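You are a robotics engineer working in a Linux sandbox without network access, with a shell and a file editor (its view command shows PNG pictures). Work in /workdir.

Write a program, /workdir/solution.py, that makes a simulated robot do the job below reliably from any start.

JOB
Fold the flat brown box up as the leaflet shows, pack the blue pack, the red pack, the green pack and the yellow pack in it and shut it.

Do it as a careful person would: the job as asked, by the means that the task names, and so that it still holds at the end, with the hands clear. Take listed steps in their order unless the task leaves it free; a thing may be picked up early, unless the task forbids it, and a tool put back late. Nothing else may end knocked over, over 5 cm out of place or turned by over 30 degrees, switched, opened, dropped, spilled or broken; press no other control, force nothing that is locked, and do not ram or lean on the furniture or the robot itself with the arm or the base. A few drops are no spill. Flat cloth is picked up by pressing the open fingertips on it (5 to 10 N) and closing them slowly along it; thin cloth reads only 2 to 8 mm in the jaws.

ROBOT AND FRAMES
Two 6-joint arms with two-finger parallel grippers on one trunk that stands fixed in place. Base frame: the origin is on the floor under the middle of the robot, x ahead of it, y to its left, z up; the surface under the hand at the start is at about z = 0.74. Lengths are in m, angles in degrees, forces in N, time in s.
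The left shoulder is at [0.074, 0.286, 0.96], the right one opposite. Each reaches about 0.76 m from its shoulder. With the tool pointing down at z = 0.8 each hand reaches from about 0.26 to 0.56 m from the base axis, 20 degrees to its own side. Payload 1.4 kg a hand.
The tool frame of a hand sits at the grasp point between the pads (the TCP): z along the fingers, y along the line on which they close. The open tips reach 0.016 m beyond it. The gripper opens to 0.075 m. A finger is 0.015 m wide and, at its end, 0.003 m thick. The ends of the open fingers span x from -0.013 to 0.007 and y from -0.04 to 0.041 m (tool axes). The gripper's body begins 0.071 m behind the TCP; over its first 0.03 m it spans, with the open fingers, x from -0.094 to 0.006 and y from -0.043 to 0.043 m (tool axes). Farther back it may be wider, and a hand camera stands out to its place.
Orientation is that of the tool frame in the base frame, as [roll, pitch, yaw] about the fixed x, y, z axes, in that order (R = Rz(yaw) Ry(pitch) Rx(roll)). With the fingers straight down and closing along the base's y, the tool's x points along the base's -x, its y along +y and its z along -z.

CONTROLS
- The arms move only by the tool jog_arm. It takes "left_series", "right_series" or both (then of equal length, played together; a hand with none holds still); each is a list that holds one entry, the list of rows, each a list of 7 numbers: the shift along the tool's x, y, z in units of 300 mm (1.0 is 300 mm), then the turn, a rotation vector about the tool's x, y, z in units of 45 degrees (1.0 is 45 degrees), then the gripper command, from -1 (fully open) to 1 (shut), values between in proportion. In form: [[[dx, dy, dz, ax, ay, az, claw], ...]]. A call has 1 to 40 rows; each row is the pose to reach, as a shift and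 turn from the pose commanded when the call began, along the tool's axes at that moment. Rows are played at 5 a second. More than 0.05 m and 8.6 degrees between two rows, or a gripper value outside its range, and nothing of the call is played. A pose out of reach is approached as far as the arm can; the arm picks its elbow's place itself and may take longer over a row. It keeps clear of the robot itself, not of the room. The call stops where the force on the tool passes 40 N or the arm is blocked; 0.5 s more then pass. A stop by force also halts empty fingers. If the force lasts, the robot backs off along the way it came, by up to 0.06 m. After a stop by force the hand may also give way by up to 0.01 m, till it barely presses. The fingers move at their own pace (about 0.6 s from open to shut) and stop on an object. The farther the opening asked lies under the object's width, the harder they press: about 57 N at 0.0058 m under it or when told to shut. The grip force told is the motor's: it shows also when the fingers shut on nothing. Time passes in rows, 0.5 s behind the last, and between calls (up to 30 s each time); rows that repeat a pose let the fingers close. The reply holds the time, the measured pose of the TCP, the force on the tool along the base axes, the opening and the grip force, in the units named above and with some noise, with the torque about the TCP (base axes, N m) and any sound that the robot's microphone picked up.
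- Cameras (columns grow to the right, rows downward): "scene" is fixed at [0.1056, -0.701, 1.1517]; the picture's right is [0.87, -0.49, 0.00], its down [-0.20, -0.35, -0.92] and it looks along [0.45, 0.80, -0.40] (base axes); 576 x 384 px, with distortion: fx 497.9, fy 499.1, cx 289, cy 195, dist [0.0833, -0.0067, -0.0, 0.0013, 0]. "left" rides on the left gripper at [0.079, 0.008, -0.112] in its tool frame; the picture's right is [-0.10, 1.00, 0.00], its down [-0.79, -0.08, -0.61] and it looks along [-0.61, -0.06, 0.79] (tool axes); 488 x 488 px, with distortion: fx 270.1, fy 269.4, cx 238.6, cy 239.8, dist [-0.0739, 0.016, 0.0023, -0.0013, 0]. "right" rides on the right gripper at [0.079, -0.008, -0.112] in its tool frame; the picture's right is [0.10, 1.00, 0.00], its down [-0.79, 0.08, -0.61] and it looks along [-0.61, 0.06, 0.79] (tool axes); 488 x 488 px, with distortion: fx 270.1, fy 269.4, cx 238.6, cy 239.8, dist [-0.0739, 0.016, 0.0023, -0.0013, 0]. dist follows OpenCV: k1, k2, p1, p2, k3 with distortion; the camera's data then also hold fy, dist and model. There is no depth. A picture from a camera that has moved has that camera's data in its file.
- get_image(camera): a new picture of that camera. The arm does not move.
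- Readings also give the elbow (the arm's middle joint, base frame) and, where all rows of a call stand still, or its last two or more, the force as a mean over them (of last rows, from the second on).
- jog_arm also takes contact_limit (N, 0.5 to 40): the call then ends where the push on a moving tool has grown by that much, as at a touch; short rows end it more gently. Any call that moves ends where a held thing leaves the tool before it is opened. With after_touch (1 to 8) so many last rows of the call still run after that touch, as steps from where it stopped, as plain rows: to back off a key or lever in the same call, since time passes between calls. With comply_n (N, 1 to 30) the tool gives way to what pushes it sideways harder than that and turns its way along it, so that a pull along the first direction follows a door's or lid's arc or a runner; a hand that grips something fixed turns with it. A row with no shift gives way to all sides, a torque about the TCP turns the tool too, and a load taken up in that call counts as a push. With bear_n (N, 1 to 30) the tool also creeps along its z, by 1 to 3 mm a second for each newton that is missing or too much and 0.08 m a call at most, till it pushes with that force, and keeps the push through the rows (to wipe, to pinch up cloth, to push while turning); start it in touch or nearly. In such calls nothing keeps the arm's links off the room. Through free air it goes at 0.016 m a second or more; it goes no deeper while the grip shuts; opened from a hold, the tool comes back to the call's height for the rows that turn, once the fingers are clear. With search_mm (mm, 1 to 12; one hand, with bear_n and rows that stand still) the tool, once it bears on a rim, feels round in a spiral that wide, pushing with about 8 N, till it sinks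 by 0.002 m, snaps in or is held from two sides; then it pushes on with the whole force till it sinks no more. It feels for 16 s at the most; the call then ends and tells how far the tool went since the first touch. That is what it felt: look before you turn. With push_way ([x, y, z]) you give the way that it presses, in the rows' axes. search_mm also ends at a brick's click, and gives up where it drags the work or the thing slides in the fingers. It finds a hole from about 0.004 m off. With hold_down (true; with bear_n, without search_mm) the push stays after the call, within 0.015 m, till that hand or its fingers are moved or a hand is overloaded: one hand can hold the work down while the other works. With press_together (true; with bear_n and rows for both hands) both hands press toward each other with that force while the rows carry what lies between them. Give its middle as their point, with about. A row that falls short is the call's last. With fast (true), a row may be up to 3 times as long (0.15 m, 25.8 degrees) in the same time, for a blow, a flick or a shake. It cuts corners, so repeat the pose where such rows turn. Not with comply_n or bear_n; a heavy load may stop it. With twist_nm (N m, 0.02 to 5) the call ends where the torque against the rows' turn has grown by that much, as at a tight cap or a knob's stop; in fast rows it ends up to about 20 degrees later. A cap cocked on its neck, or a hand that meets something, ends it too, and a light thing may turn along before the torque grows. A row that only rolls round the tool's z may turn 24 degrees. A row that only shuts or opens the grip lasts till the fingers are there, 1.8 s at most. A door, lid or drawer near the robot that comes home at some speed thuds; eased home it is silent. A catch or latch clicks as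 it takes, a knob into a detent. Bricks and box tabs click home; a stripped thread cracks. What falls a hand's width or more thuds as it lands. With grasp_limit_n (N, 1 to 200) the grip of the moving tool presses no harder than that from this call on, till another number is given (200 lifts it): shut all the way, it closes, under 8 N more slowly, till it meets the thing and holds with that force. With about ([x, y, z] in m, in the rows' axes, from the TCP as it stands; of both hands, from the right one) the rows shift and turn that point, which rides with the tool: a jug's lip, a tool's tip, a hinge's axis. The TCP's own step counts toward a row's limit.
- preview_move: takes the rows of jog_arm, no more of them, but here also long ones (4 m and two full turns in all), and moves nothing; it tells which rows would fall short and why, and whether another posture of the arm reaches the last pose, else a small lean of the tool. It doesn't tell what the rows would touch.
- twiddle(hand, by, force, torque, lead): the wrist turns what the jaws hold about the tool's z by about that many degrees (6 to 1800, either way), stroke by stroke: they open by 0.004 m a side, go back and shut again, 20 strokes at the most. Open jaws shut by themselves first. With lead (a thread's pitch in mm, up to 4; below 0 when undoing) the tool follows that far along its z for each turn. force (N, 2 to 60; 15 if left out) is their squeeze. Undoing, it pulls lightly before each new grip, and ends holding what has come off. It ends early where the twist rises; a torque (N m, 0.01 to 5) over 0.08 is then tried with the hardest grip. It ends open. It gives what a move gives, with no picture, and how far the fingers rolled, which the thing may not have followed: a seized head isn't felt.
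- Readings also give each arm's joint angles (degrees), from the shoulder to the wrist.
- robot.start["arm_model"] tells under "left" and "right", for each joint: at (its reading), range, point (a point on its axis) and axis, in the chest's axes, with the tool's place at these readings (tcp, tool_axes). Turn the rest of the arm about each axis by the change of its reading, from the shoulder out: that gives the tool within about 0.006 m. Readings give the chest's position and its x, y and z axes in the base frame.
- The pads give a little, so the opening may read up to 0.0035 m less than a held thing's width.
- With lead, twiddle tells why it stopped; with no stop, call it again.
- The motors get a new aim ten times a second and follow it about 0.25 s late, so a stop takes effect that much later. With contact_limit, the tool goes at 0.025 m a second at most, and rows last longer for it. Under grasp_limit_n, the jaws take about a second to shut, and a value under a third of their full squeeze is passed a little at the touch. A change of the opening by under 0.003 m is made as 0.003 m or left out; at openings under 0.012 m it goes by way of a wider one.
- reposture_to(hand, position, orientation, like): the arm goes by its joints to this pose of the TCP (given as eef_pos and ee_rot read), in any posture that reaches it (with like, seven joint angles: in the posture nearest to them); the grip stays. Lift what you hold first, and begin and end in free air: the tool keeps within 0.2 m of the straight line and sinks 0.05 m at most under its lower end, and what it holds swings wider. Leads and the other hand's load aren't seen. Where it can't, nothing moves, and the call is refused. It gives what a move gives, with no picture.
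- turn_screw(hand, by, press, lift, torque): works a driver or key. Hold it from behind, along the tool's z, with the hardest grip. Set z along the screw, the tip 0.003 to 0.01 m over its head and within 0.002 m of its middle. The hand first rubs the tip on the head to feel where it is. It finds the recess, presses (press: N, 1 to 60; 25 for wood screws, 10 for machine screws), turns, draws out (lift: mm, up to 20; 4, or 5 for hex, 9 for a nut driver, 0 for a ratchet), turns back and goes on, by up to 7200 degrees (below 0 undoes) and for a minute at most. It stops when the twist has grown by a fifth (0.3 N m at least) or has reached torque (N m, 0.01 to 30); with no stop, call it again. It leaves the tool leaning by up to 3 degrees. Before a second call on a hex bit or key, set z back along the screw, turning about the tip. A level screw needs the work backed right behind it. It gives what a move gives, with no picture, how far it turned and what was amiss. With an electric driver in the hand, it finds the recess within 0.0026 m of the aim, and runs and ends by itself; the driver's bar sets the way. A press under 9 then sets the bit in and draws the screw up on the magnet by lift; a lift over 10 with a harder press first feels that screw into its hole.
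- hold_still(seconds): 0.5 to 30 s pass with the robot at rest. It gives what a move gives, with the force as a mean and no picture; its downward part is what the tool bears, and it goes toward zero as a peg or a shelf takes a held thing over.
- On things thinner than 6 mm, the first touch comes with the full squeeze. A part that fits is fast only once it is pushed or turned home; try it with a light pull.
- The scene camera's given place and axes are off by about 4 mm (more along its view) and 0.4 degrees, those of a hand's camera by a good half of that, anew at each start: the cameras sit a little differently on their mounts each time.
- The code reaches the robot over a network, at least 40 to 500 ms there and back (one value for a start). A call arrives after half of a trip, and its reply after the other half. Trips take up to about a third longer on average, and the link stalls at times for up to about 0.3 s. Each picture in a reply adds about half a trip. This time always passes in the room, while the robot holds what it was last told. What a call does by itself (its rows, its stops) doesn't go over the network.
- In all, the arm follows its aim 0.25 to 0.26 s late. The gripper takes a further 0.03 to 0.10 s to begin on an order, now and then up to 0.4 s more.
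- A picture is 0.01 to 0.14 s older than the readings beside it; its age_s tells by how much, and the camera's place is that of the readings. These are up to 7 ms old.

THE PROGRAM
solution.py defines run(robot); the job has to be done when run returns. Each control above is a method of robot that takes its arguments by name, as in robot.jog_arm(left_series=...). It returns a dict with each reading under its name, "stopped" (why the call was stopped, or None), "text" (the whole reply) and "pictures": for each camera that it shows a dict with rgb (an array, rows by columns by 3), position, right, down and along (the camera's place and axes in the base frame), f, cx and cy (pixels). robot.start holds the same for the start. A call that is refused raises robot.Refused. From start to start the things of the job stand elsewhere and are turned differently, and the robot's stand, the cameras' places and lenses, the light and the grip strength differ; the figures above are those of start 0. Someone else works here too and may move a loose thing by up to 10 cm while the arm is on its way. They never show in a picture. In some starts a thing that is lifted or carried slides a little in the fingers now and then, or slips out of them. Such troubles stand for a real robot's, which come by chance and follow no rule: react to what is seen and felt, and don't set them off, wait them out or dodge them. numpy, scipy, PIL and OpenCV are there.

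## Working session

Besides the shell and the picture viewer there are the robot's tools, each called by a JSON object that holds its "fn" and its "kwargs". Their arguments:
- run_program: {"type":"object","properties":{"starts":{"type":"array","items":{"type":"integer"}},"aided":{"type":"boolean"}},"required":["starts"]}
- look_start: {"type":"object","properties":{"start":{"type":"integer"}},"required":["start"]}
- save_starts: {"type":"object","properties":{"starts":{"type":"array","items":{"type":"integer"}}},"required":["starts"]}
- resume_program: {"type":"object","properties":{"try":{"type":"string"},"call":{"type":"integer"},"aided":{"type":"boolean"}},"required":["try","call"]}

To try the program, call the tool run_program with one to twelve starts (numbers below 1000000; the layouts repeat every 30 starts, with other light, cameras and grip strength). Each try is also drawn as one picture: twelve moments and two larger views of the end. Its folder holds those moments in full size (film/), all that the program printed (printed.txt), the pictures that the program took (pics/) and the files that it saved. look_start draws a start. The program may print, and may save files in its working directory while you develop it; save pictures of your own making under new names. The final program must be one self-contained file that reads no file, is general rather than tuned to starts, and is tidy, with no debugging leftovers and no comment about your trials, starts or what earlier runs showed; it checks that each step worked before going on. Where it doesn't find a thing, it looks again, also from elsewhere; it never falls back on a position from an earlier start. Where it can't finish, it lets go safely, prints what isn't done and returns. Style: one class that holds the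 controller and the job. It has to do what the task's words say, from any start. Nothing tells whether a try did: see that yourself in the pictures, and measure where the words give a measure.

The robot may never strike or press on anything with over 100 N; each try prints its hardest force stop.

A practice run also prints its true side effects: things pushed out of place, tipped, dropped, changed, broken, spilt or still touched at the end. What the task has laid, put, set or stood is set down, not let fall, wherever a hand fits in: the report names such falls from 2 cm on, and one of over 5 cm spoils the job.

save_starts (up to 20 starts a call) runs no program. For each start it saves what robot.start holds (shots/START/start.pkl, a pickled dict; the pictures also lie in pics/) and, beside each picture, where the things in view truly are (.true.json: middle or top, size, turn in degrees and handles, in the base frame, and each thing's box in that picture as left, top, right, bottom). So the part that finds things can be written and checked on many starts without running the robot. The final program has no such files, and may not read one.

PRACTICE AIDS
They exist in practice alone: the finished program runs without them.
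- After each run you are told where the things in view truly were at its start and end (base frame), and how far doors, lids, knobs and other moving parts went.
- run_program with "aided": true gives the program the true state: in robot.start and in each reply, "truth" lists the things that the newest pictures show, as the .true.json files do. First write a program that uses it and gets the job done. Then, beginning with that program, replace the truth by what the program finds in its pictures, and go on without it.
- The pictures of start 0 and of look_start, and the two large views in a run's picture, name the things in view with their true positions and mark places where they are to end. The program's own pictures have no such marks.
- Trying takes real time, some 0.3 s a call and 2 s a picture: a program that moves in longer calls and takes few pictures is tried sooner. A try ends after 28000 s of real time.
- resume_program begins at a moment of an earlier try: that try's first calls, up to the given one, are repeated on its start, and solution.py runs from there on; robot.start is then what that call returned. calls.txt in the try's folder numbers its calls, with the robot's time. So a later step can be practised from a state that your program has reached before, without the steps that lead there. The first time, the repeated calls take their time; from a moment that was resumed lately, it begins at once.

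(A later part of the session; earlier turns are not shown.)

View /workdir/v/a.png

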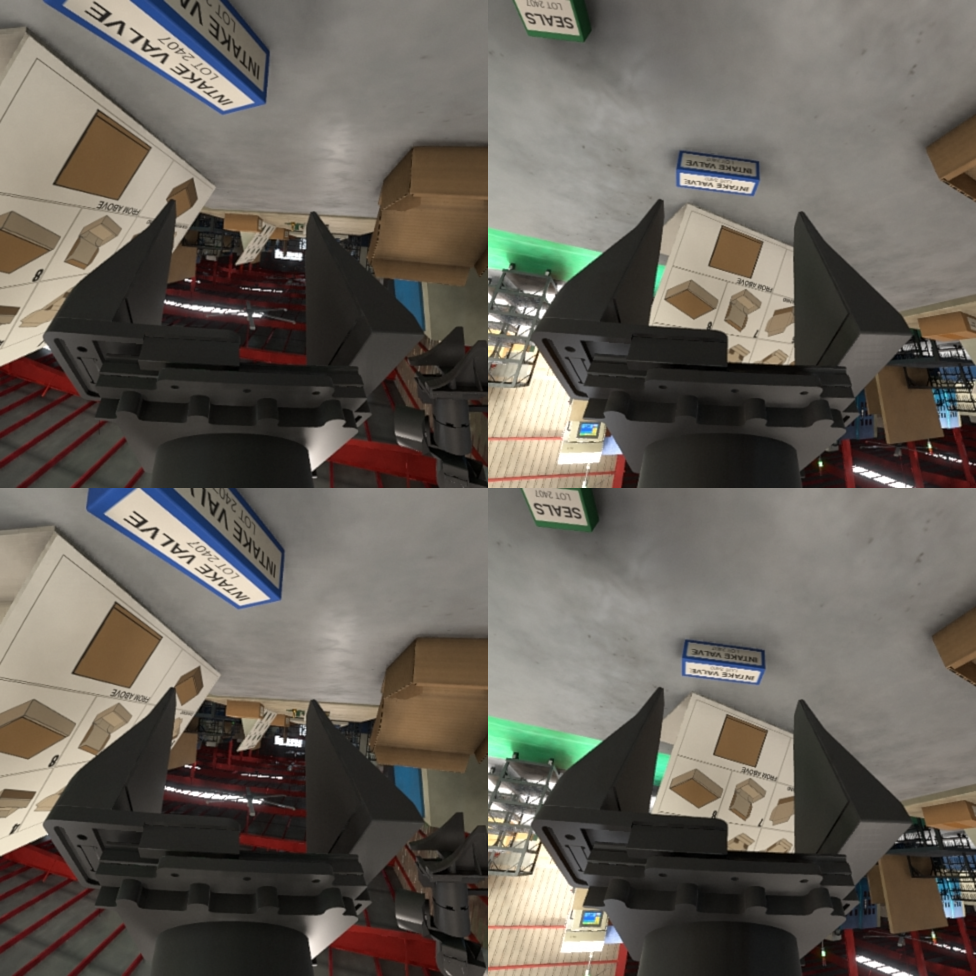

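```bash
cd /workdir; sed -n '1034,1335p;1549,1599p' dev/core.py
```

```text
    def pin(self, hand, x, y, way, press, lean=40):
        """Hold the floor down with both fingertips, the hand leaning one way."""
        spot = self.at(x, y, 3) + Z * .004
        axes = self.stance(hand, [spot + Z * .07, spot], -cos(lean) * Z - sin(lean) * way, [np.cross(way, Z)])
        self.swing(hand, spot + Z * .08, axes, .04)
        self.move(**{hand: [(spot + Z * lift,) for lift in (.07, .012, .006, .002)]
                     + [(spot, None, None, press * (.06 * X - Z))]}, step=.012, hold=1)
        self.note(hand, 'pinned')

    def roll(self, hand, inward, place=-51):
        """Lift the front wall by its far end, curl that over the ears and squeeze the two walls together."""
        def waypoint(out, up, tilt, width, push=0., press=0., opening=None):
            outward = self.way(-Y)
            across = cos(tilt) * outward - sin(tilt) * Z
            axes = turn(across, np.interp(tilt, (10, 40), (28, 20))) @ tool_axes(
                -sin(tilt) * outward - cos(tilt) * Z, -across)
            force = -push * outward - press * Z
            return (self.at(place, -74 - out, up) + across * width / 2, axes, width if opening is None else opening,
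                    np.r_[force, np.cross(-across * width / 2, force)])

        self.swing(hand, *waypoint(-10, 120, 26, .05)[:3], hold=3)
        self.refine(hand)
        wall, inner = self.fold('front wall'), self.fold('inner wall')
        if wall < 25 or inner < 56:
            self.swing(hand, *waypoint(110, 70, 40, .003)[:3], hold=2)
            self.move(**{hand: [waypoint(110, 20, 40, .003), waypoint(108, 6, 40, .003)]}, step=.012)
            self.note(hand, 'down')
            self.move(**{hand: [waypoint(*way) for way in (
                (85, 7, 40, .003, 1, -1), (78, 15, 40, .003, 2, -2), (71, 29, 40, .003, 2.5, -2),
                (61, 44, 38, .01, 2.5, -2), (46, 58, 34, .03, 2, -1), (27, 69, 30, .046, 2, 0), (6, 75, 28, .05, 2, 0),
                (-14, 75, 26, .05, 2, 2))]}, step=.006)
            curl = CURL
        else:
            self.swing(hand, *waypoint(-25, 112, 30, WIDE)[:3], hold=2)
            out = 51 * cos(wall) - 57
            self.move(**{hand: [waypoint(*way) for way in (
                (out, 107, 30, WIDE), (out, 38 * sin(wall) + 37, 30, WIDE), (-53, 76, 30, WIDE, 2.5),
                (-63, 77, 30, WIDE, 4.5))]}, step=.008, hold=2)
            if inner < 85:
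                self.move(**{hand: [waypoint(-56, 87, 40, .072, 4.5), waypoint(-33, 87, 54, .058, 4.5)]},
                          step=.006, hold=2)
            curl = (-33, 61, 30, .04, 2), *CURL[2:]
        self.note(hand, 'lifted')
        press = 6
        for way in curl:
            for tries in range(3):
                goal = waypoint(way[0] - inward + tries, *way[1:], press)
                self.move(**{hand: goal}, step=.006, degrees=3, hold=2, grasp_limit_n=40)
                self.note(hand, 'roll %.0f' % press)
                high = (self.pose(hand)[0] - goal[0])[2]
                press = np.clip(press + 300 * high, 3, 15)
                if high < .005:
                    break
            if high > .012:
                raise Trouble('the inner wall is stuck on the ears')
        self.move(**{hand: waypoint(-7, 19, 0, .009, 0, 5, 0)}, hold=7)
        self.note(hand, 'squeezed')
        if not .007 < self.opening(hand) < .013 or abs(self.strays(hand)[1]) > 28:
            raise Trouble('the two walls are not in the fingers')
        self.mark('squeezed')

    def assume(self, **folds):
        for name, degrees in folds.items():
            self.state[FOLD[name.replace('_', ' ')]] = np.radians(degrees)

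    def press_home(self):
        """While the right hand holds the two walls together, press on their top till the tabs click."""
        self.assume(front_wall=90, wall_top=57, inner_wall=122, left_side=88, right_side=88,
                    left_front_ear=90, right_front_ear=90)
        tip, axes = self.pose('left', self.joints['left'])
        self.move(left=[(tip - axes[:, 2] * .015, None, None, np.zeros(3)), (tip - axes[:, 2] * .11,),
                        (self.at(72, 60, 110),)])
        self.move(right=(None, None, 0, -10 * Z))
        for lean, x in product((8, 14, 0, 22), (55, 65, 45, 75)):
            axes = turn(self.way(X), -lean) @ turn(Z, -20) @ tool_axes(-Z, self.way(X))
            if self.allowed('left', self.at(x, -76, 51), axes, -30 * Z):
                break
        self.note('left', 'chosen %s %s' % (lean, x))
        self.move(left=(self.at(x, -66, 100), axes, .018), hold=2)
        self.measure([self.view('left')])
        self.note('left', 'measured')
        grip, down = self.pose('right', self.joints['right'])[0], .06 * X - Z
        for y, gap in ((-73, .011), (-75.5, .013), (-70.5, .012)):
            spot = self.at(x, y, 51)
            self.move(left=[(spot + Z * .012,), (spot,), (spot, None, None, 16 * down)], step=.005, hold=2)
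            self.note('left', 'press')
            self.move(right=[(None, None, None, -6 * Z), (None, None, gap)], hold=6, grasp_limit_n=7)
            self.move(right=[(None, None, None, -9 * Z), (None, None, 0, -12 * Z)], hold=10)
            self.note('right', 'eased')
            for press in range(19, 32, 3):
                self.move(left=(spot, None, None, press * down), hold=5)
                self.note('left', 'press %d' % press)
                if self.clicks:
                    return
            self.move(left=(spot, None, None, 10 * down))
            self.move(right=[(None, None, .014, np.zeros(3)), (grip,), (None, None, 0)], hold=8, grasp_limit_n=40)
            self.move(right=(None, None, 0, -10 * Z), left=[(spot, None, None, np.zeros(3))])
            self.move(left=(spot + Z * .015,), step=.005)

    def lock_front(self):
        """Roll the front wall over the ears and press its tabs home."""
        for inward in (0, 0, 3, -3):
            for side in SIDES:
                self.square('left', side, 81)
            for ear in FRONT_EARS:
                if self.fold(ear) < 68 and self.fold('front wall') < 25:
                    self.fold_ear('left', ear)
            if self.fold('front wall') + self.fold('inner wall') < 12:
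                self.crease('left', 'inner wall', 12, 65)
            self.bring(self.station, .19, .012)
            if 'front wall' not in self.bent:
                self.park('left')
                self.calibrate('right')
                self.park('right')
            self.mark('before roll')
            self.clicks = 0
            try:
                self.pin('left', -12, 25, self.way(Y), 24)
                self.roll('right', inward)
                self.press_home()
            except Trouble as trouble:
                self.note(trouble, 'trouble')
            self.stand_back()
            self.bent |= {'front wall'}
            if self.clicks:
                self.assume(wall_top=90, inner_wall=90)
                self.survey('left', ['front wall'], (0, 30))
            else:
                self.assume(wall_top=22, inner_wall=70)
                self.survey('left', ['front wall', 'inner wall'], (0, 30))
            self.note('left', 'measured')
            if self.fold('front wall') > 80:
                self.assume(front_wall=90, wall_top=90, inner_wall=90, left_side=89, right_side=89,
                            left_front_ear=90, right_front_ear=90)
                self.bent -= {'front wall', 'wall top', 'inner wall', *FRONT_EARS}
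                return
        raise Trouble('the front wall does not lock')

    # ---------------------------------------------------------------- the back wall and the lid

    def on_lid(self, wall, lid, x, out, depth):
        """A point out along the lid and depth inside it (mm), with the lid's length and inward ways."""
        along = cos(wall + lid) * self.way(Y) + sin(wall + lid) * Z
        inward = np.cross(self.way(X), along)
        hinge = self.at(x, 74 + 45 * cos(wall), 1.5 + 45 * sin(wall))
        return hinge + (along * out + inward * depth) / 1000, along, inward

    def lift_back(self, hand):
        """Take the lid by a wing close to its crease and swing the back wall upright with it."""
        def waypoint(wall, push=0., opening=None, lift=0):
            point, _, inward = self.on_lid(wall, 0, 86, 48, 15 + lift)
            return point, turn(self.way(X), np.interp(wall, (0, 55, 92), (-10, 0, 35))) @ tool_axes(
                -Z, self.way(X)), opening, push * inward

        self.swing(hand, *waypoint(0, 0, .068, 60)[:3], hold=1)
        self.move(**{hand: waypoint(0)}, step=.012)
        self.note(hand, 'at wing')
        self.grip(hand, 10)
        self.note(hand, 'wing gripped')
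        if not .001 < self.opening(hand) < .009:
            raise Trouble('the wing is not in the fingers')
        self.move(**{hand: [waypoint(wall, 3.5) for wall in (*range(10, 90, 10), 92)]}, step=.008, hold=15)
        self.note(hand, 'upright')
        self.move(**{hand: [waypoint(80, 2), waypoint(65, 1), waypoint(52), (None, None, .04)]}, step=.01, hold=3)
        self.move(**{hand: (self.pose(hand)[0] + Z * .11,)})

    def raise_back(self):
        """Crease the back wall, so that it stays half up with the lid."""
        for _ in range(3):
            if self.fold('back wall') < 8:
                self.fold_wings(78)
            for ear in BACK_EARS:
                if self.fold(ear) < 79:
                    self.fold_ear('left', ear, 83)
            self.bring(self.station, .19, .012)
            self.mark('before lift')
            self.bent |= {'back wall'}
            try:
                self.swing('left', self.at(86, 167, 130), tool_axes(-Z, X))
                self.pin('right', -30, 10, self.way(-Y), 18, 42)
                self.lift_back('left')
                self.move(right=[(None, None, None, np.zeros(3)), (self.at(-30, -30, 70),), (self.at(-30, -80, 110),)])
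            except Trouble as trouble:
                self.note(trouble, 'trouble')
                self.stand_back()
            self.park('right')
            self.assume(back_wall=41)
            self.survey('left', ['back wall'], (0, 30))
            self.note('left', 'measured')
            if self.fold('back wall') > 30:
                return
        raise Trouble('the back wall does not stay up')

    def facing(self, hand, lean):
        """Tool axes for a hand that leans away from the front wall and closes across it."""
        return self.stance(hand, [self.at(0, -56, 57)], sin(lean) * self.way(Y) - cos(lean) * Z,
                           (self.way(Y), self.way(-Y)))

    def brace(self, hand):
        """Lay the shut fingers on the top of the front wall, so that the box stays put."""
        self.swing(hand, self.at(0, -80, 105), self.facing(hand, 70), .003)
        self.move(**{hand: [(self.at(0, -62, 70),), (self.at(0, -60, 52),), (self.at(0, -60, 49),),
                            (None, None, None, -12 * Z)]}, step=.008, hold=2, grasp_limit_n=40)

    def strays(self, hand, place=None):
        """How far the fingertips are from a place, or from where they were sent, in mm along the box's axes."""
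        place = self.pose(hand, self.joints[hand])[0] if place is None else place
        return (self.pose(hand)[0] - place) @ self.frames()['floor'][0] * 1000

    def nudge(self, hand, place):
        """Correct the aim of a hand that pushes till its fingertips are at a place. Tells whether they got there."""
        for _ in range(4):
            miss = place - self.pose(hand)[0]
            if np.linalg.norm(miss) > .003:
                aim = self.pose(hand, self.joints[hand])[0] + np.clip(miss * 1.2, -.01, .01)
                self.move(**{hand: (aim,)}, step=.005, hold=2)
                self.note(hand, 'folded more')
        return np.linalg.norm(place - self.pose(hand)[0]) < .007

    def behind_lid(self, wall, lid, out, tilt=22, force=0., drag=0., off=0):
        """A waypoint for fingertips that push on the lid's outside, out from its crease."""
        point, along, inward = self.on_lid(wall, lid, 0, out, -3 - off)
        across = cos(tilt) * self.way(Y) - sin(tilt) * Z
        axes = turn(across, -.4 * tilt) @ tool_axes(np.cross(across, self.way(X)), across)
        return point, axes, .003, force * inward + drag * along

    def lid_angle(self):
        """The lid's angle, as told by the left fingertips that lie on it."""
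        _, y, z = self.strays('left', self.at(0, 74, 46.5))
        return np.degrees(np.arctan2(-y, z) + .0025 / np.hypot(y, z) * 1000)

    def push_over(self, goal, out):
        """Push the back wall upright and the lid over to an angle. Gives the angle that the hand aims at."""
        wall, lid = self.fold('back wall'), self.fold('lid')
        first, force = np.interp(wall + lid, (45, 95), (72, 25)), 195 / out
        tip, axes, _, _ = self.behind_lid(wall, lid, 247 - first, 35, off=42)
        self.lift('left')
        self.swing('left', np.r_[tip[:2], max(tip[2], TABLE + .21)], axes, .003, hold=3)
        self.move(left=[(tip,), self.behind_lid(wall, lid, 135, 45, off=36),
                        self.behind_lid(wall, lid, first + 18, 45, off=18)])
        self.note('left', 'behind')
        aim = goal - 5
        self.move(left=[self.behind_lid(max(wall, 55), min(lid, aim), first, 45, 1),
                        self.behind_lid(max(wall, 75), min(lid + 3, aim), min(first, out), 38, 2)]
                  + [self.behind_lid(90, angle, part, 22, force, 1) for angle, part in np.linspace(
                      (min(lid + 10, aim), min(first, out)), (aim, out), 4)], step=.008, hold=1)
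        self.note('left', 'over')
        for _ in range(3):
            if abs(goal - self.lid_angle()) > 2:
                aim += np.clip(goal - self.lid_angle(), -10, 10)
                self.move(left=self.behind_lid(90, aim, out, 22, force, 1), step=.004, hold=1)
                self.note('left', 'over %.0f %.0f' % (aim, self.lid_angle()))
        if abs(self.lid_angle() - goal) > 7:
            raise Trouble('the lid does not come over')
        return aim

    def close_lid(self):
        """Push the lid over from behind with one hand while the other steers its flap inside."""
        def tuck(y, z, force=0.):
            return self.at(0, y, z), self.facing('right', 25), .003, force * (self.way(Y) + .4 * Z)

        def press(angle, force, drag=0.):
            return self.behind_lid(90, angle, out, 22, force, drag)

        flap, out = min(self.fold('lid flap'), 70), np.interp(self.fold('lid'), (10, 40), (65, 45))
        self.brace('right')
        self.note('right', 'braced')
        aim = self.push_over(np.interp(flap, (35, 60), (72, 64)), out)
        lid = self.lid_angle()
        edge = 74 - 138 * sin(lid) - 36.6 * sin(lid + flap)
        level = max(31.5 + 138 * cos(lid) + 36.6 * cos(lid + flap), 65)
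        self.move(right=[(self.at(0, -60, 52), None, None, np.zeros(3)), (self.at(0, -61, 57),), (self.at(0, -63, 61),),
                         (None,), (None,), (self.at(0, -112, 62),), tuck(edge - 28, level)], step=.01, hold=2)
        self.move(right=tuck(edge - 22, level), hold=2)
        self.note('right', 'before')
        self.note('left', 'waits %.0f' % self.lid_angle())
        if abs(self.lid_angle() - lid) > 7:
            raise Trouble('the box has slipped')
        self.move(left=[press(aim, 195 / out, 1), press(aim + 2, 390 / out, 3)],
                  right=[tuck(edge + 2, level), tuck(-50, 64, 5)], step=.005, hold=2)
        self.note('right', 'folded')
        for y in (-48, -45, -42):
            if self.strays('right')[2] > 6 or not self.nudge('right', self.at(0, y, 58)):
                raise Trouble('the flap is not caught')
            held = self.pose('right', self.joints['right'])[0]
            self.move(left=press(82, 18, 3), right=(held - self.way(Y) * .004 - Z * .003,), step=.003, hold=3)
            self.note('right', 'entered')
            self.note('left', 'entered %.0f' % self.lid_angle())
            if self.lid_angle() > 77:
                break
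            self.move(left=press(aim + 2, 390 / out, 3), right=(held,), step=.005, hold=2)
        if not 77 < self.lid_angle() < 100:
            raise Trouble('the flap does not go in')
        self.move(left=[press(82, 12, 2), press(84, 9, 1), press(91, 11)],
                  right=[tuck(-59, 55, 3), tuck(-72, 72), tuck(-110, 110)], step=.006, hold=3)
        self.note('left', 'pressed')
        self.move(left=[press(90, 0), self.behind_lid(90, 90, out, off=18), self.behind_lid(90, 90, 112, off=18),
                        self.behind_lid(90, 90, 112), self.behind_lid(90, 91, 112, force=9)], step=.008, hold=4)
        self.note('left', 'patted')
        self.move(left=[self.behind_lid(90, 90, 112), self.behind_lid(90, 90, 112, off=80)], step=.01)


    def shut(self):
        """Close the lid till it stays down by itself."""
        if 'lid' not in self.bent:
            self.survey('left', ['back wall', 'lid flap'], (0, 60))
            self.note('left', 'measured')
            self.bring(self.station, .19, .015)
            self.bent |= {'lid'}
        for _ in range(3):
            if self.at(0, 0)[1] < .07:
                raise Trouble('the box has been pushed too far')
            self.mark('before close')
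            try:
                self.close_lid()
            except Trouble as trouble:
                self.note(trouble, 'trouble')
                self.withdraw('right')
                self.withdraw('left')
                self.attempt(self.lift, 'left')
            self.park('right')
            self.call('hold_still', seconds=3)
            self.find_lid()
            self.note('left', 'measured')
            if self.fold('back wall') + self.fold('lid') > 173:
                return
        raise Trouble('the lid does not stay shut')

    def lift(self, hand):
        tip = self.pose(hand)[0]
        self.move(**{hand: (tip + Z * max(TABLE + .22 - tip[2], 0),)})

    def find_lid(self):
        """Measure the back wall and the lid, whose angles depend on each other."""
        views = [self.look('left', self.at(*spot), .3) for spot in ((-110, 50), (0, 10))] + [self.view('scene')]
        spread, before, fits = np.zeros(SIZE), self.state, []
        spread[BOX] = .01, .01, .08
        spread[[FOLD[name] for name in ('back wall', 'lid', 'lid flap', *WINGS)]] = .15, .2, .2, .05, .05
        for wall, lid in ((88, 93), (50, 45), (48, 25), (41, 0), (22, 78)):
            self.state = before.copy()
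            self.assume(back_wall=wall, lid=lid, lid_flap=55)
            self.search(views, .12, range(-24, 25, 4))
            for _ in range(2):
                shares, self.state, _ = self.fit(views, np.diag(spread ** 2), self.state)
            if self.fold('back wall') < 105 and self.fold('lid') < 105:
                fits.append((np.mean(shares), self.state))
        share, self.state = max(fits, key=lambda fit: fit[0], default=(0, before))
        self.note([share], 'shares')
        if share < .55:
            self.state = before
            raise Trouble('the lid is not to be seen')
```

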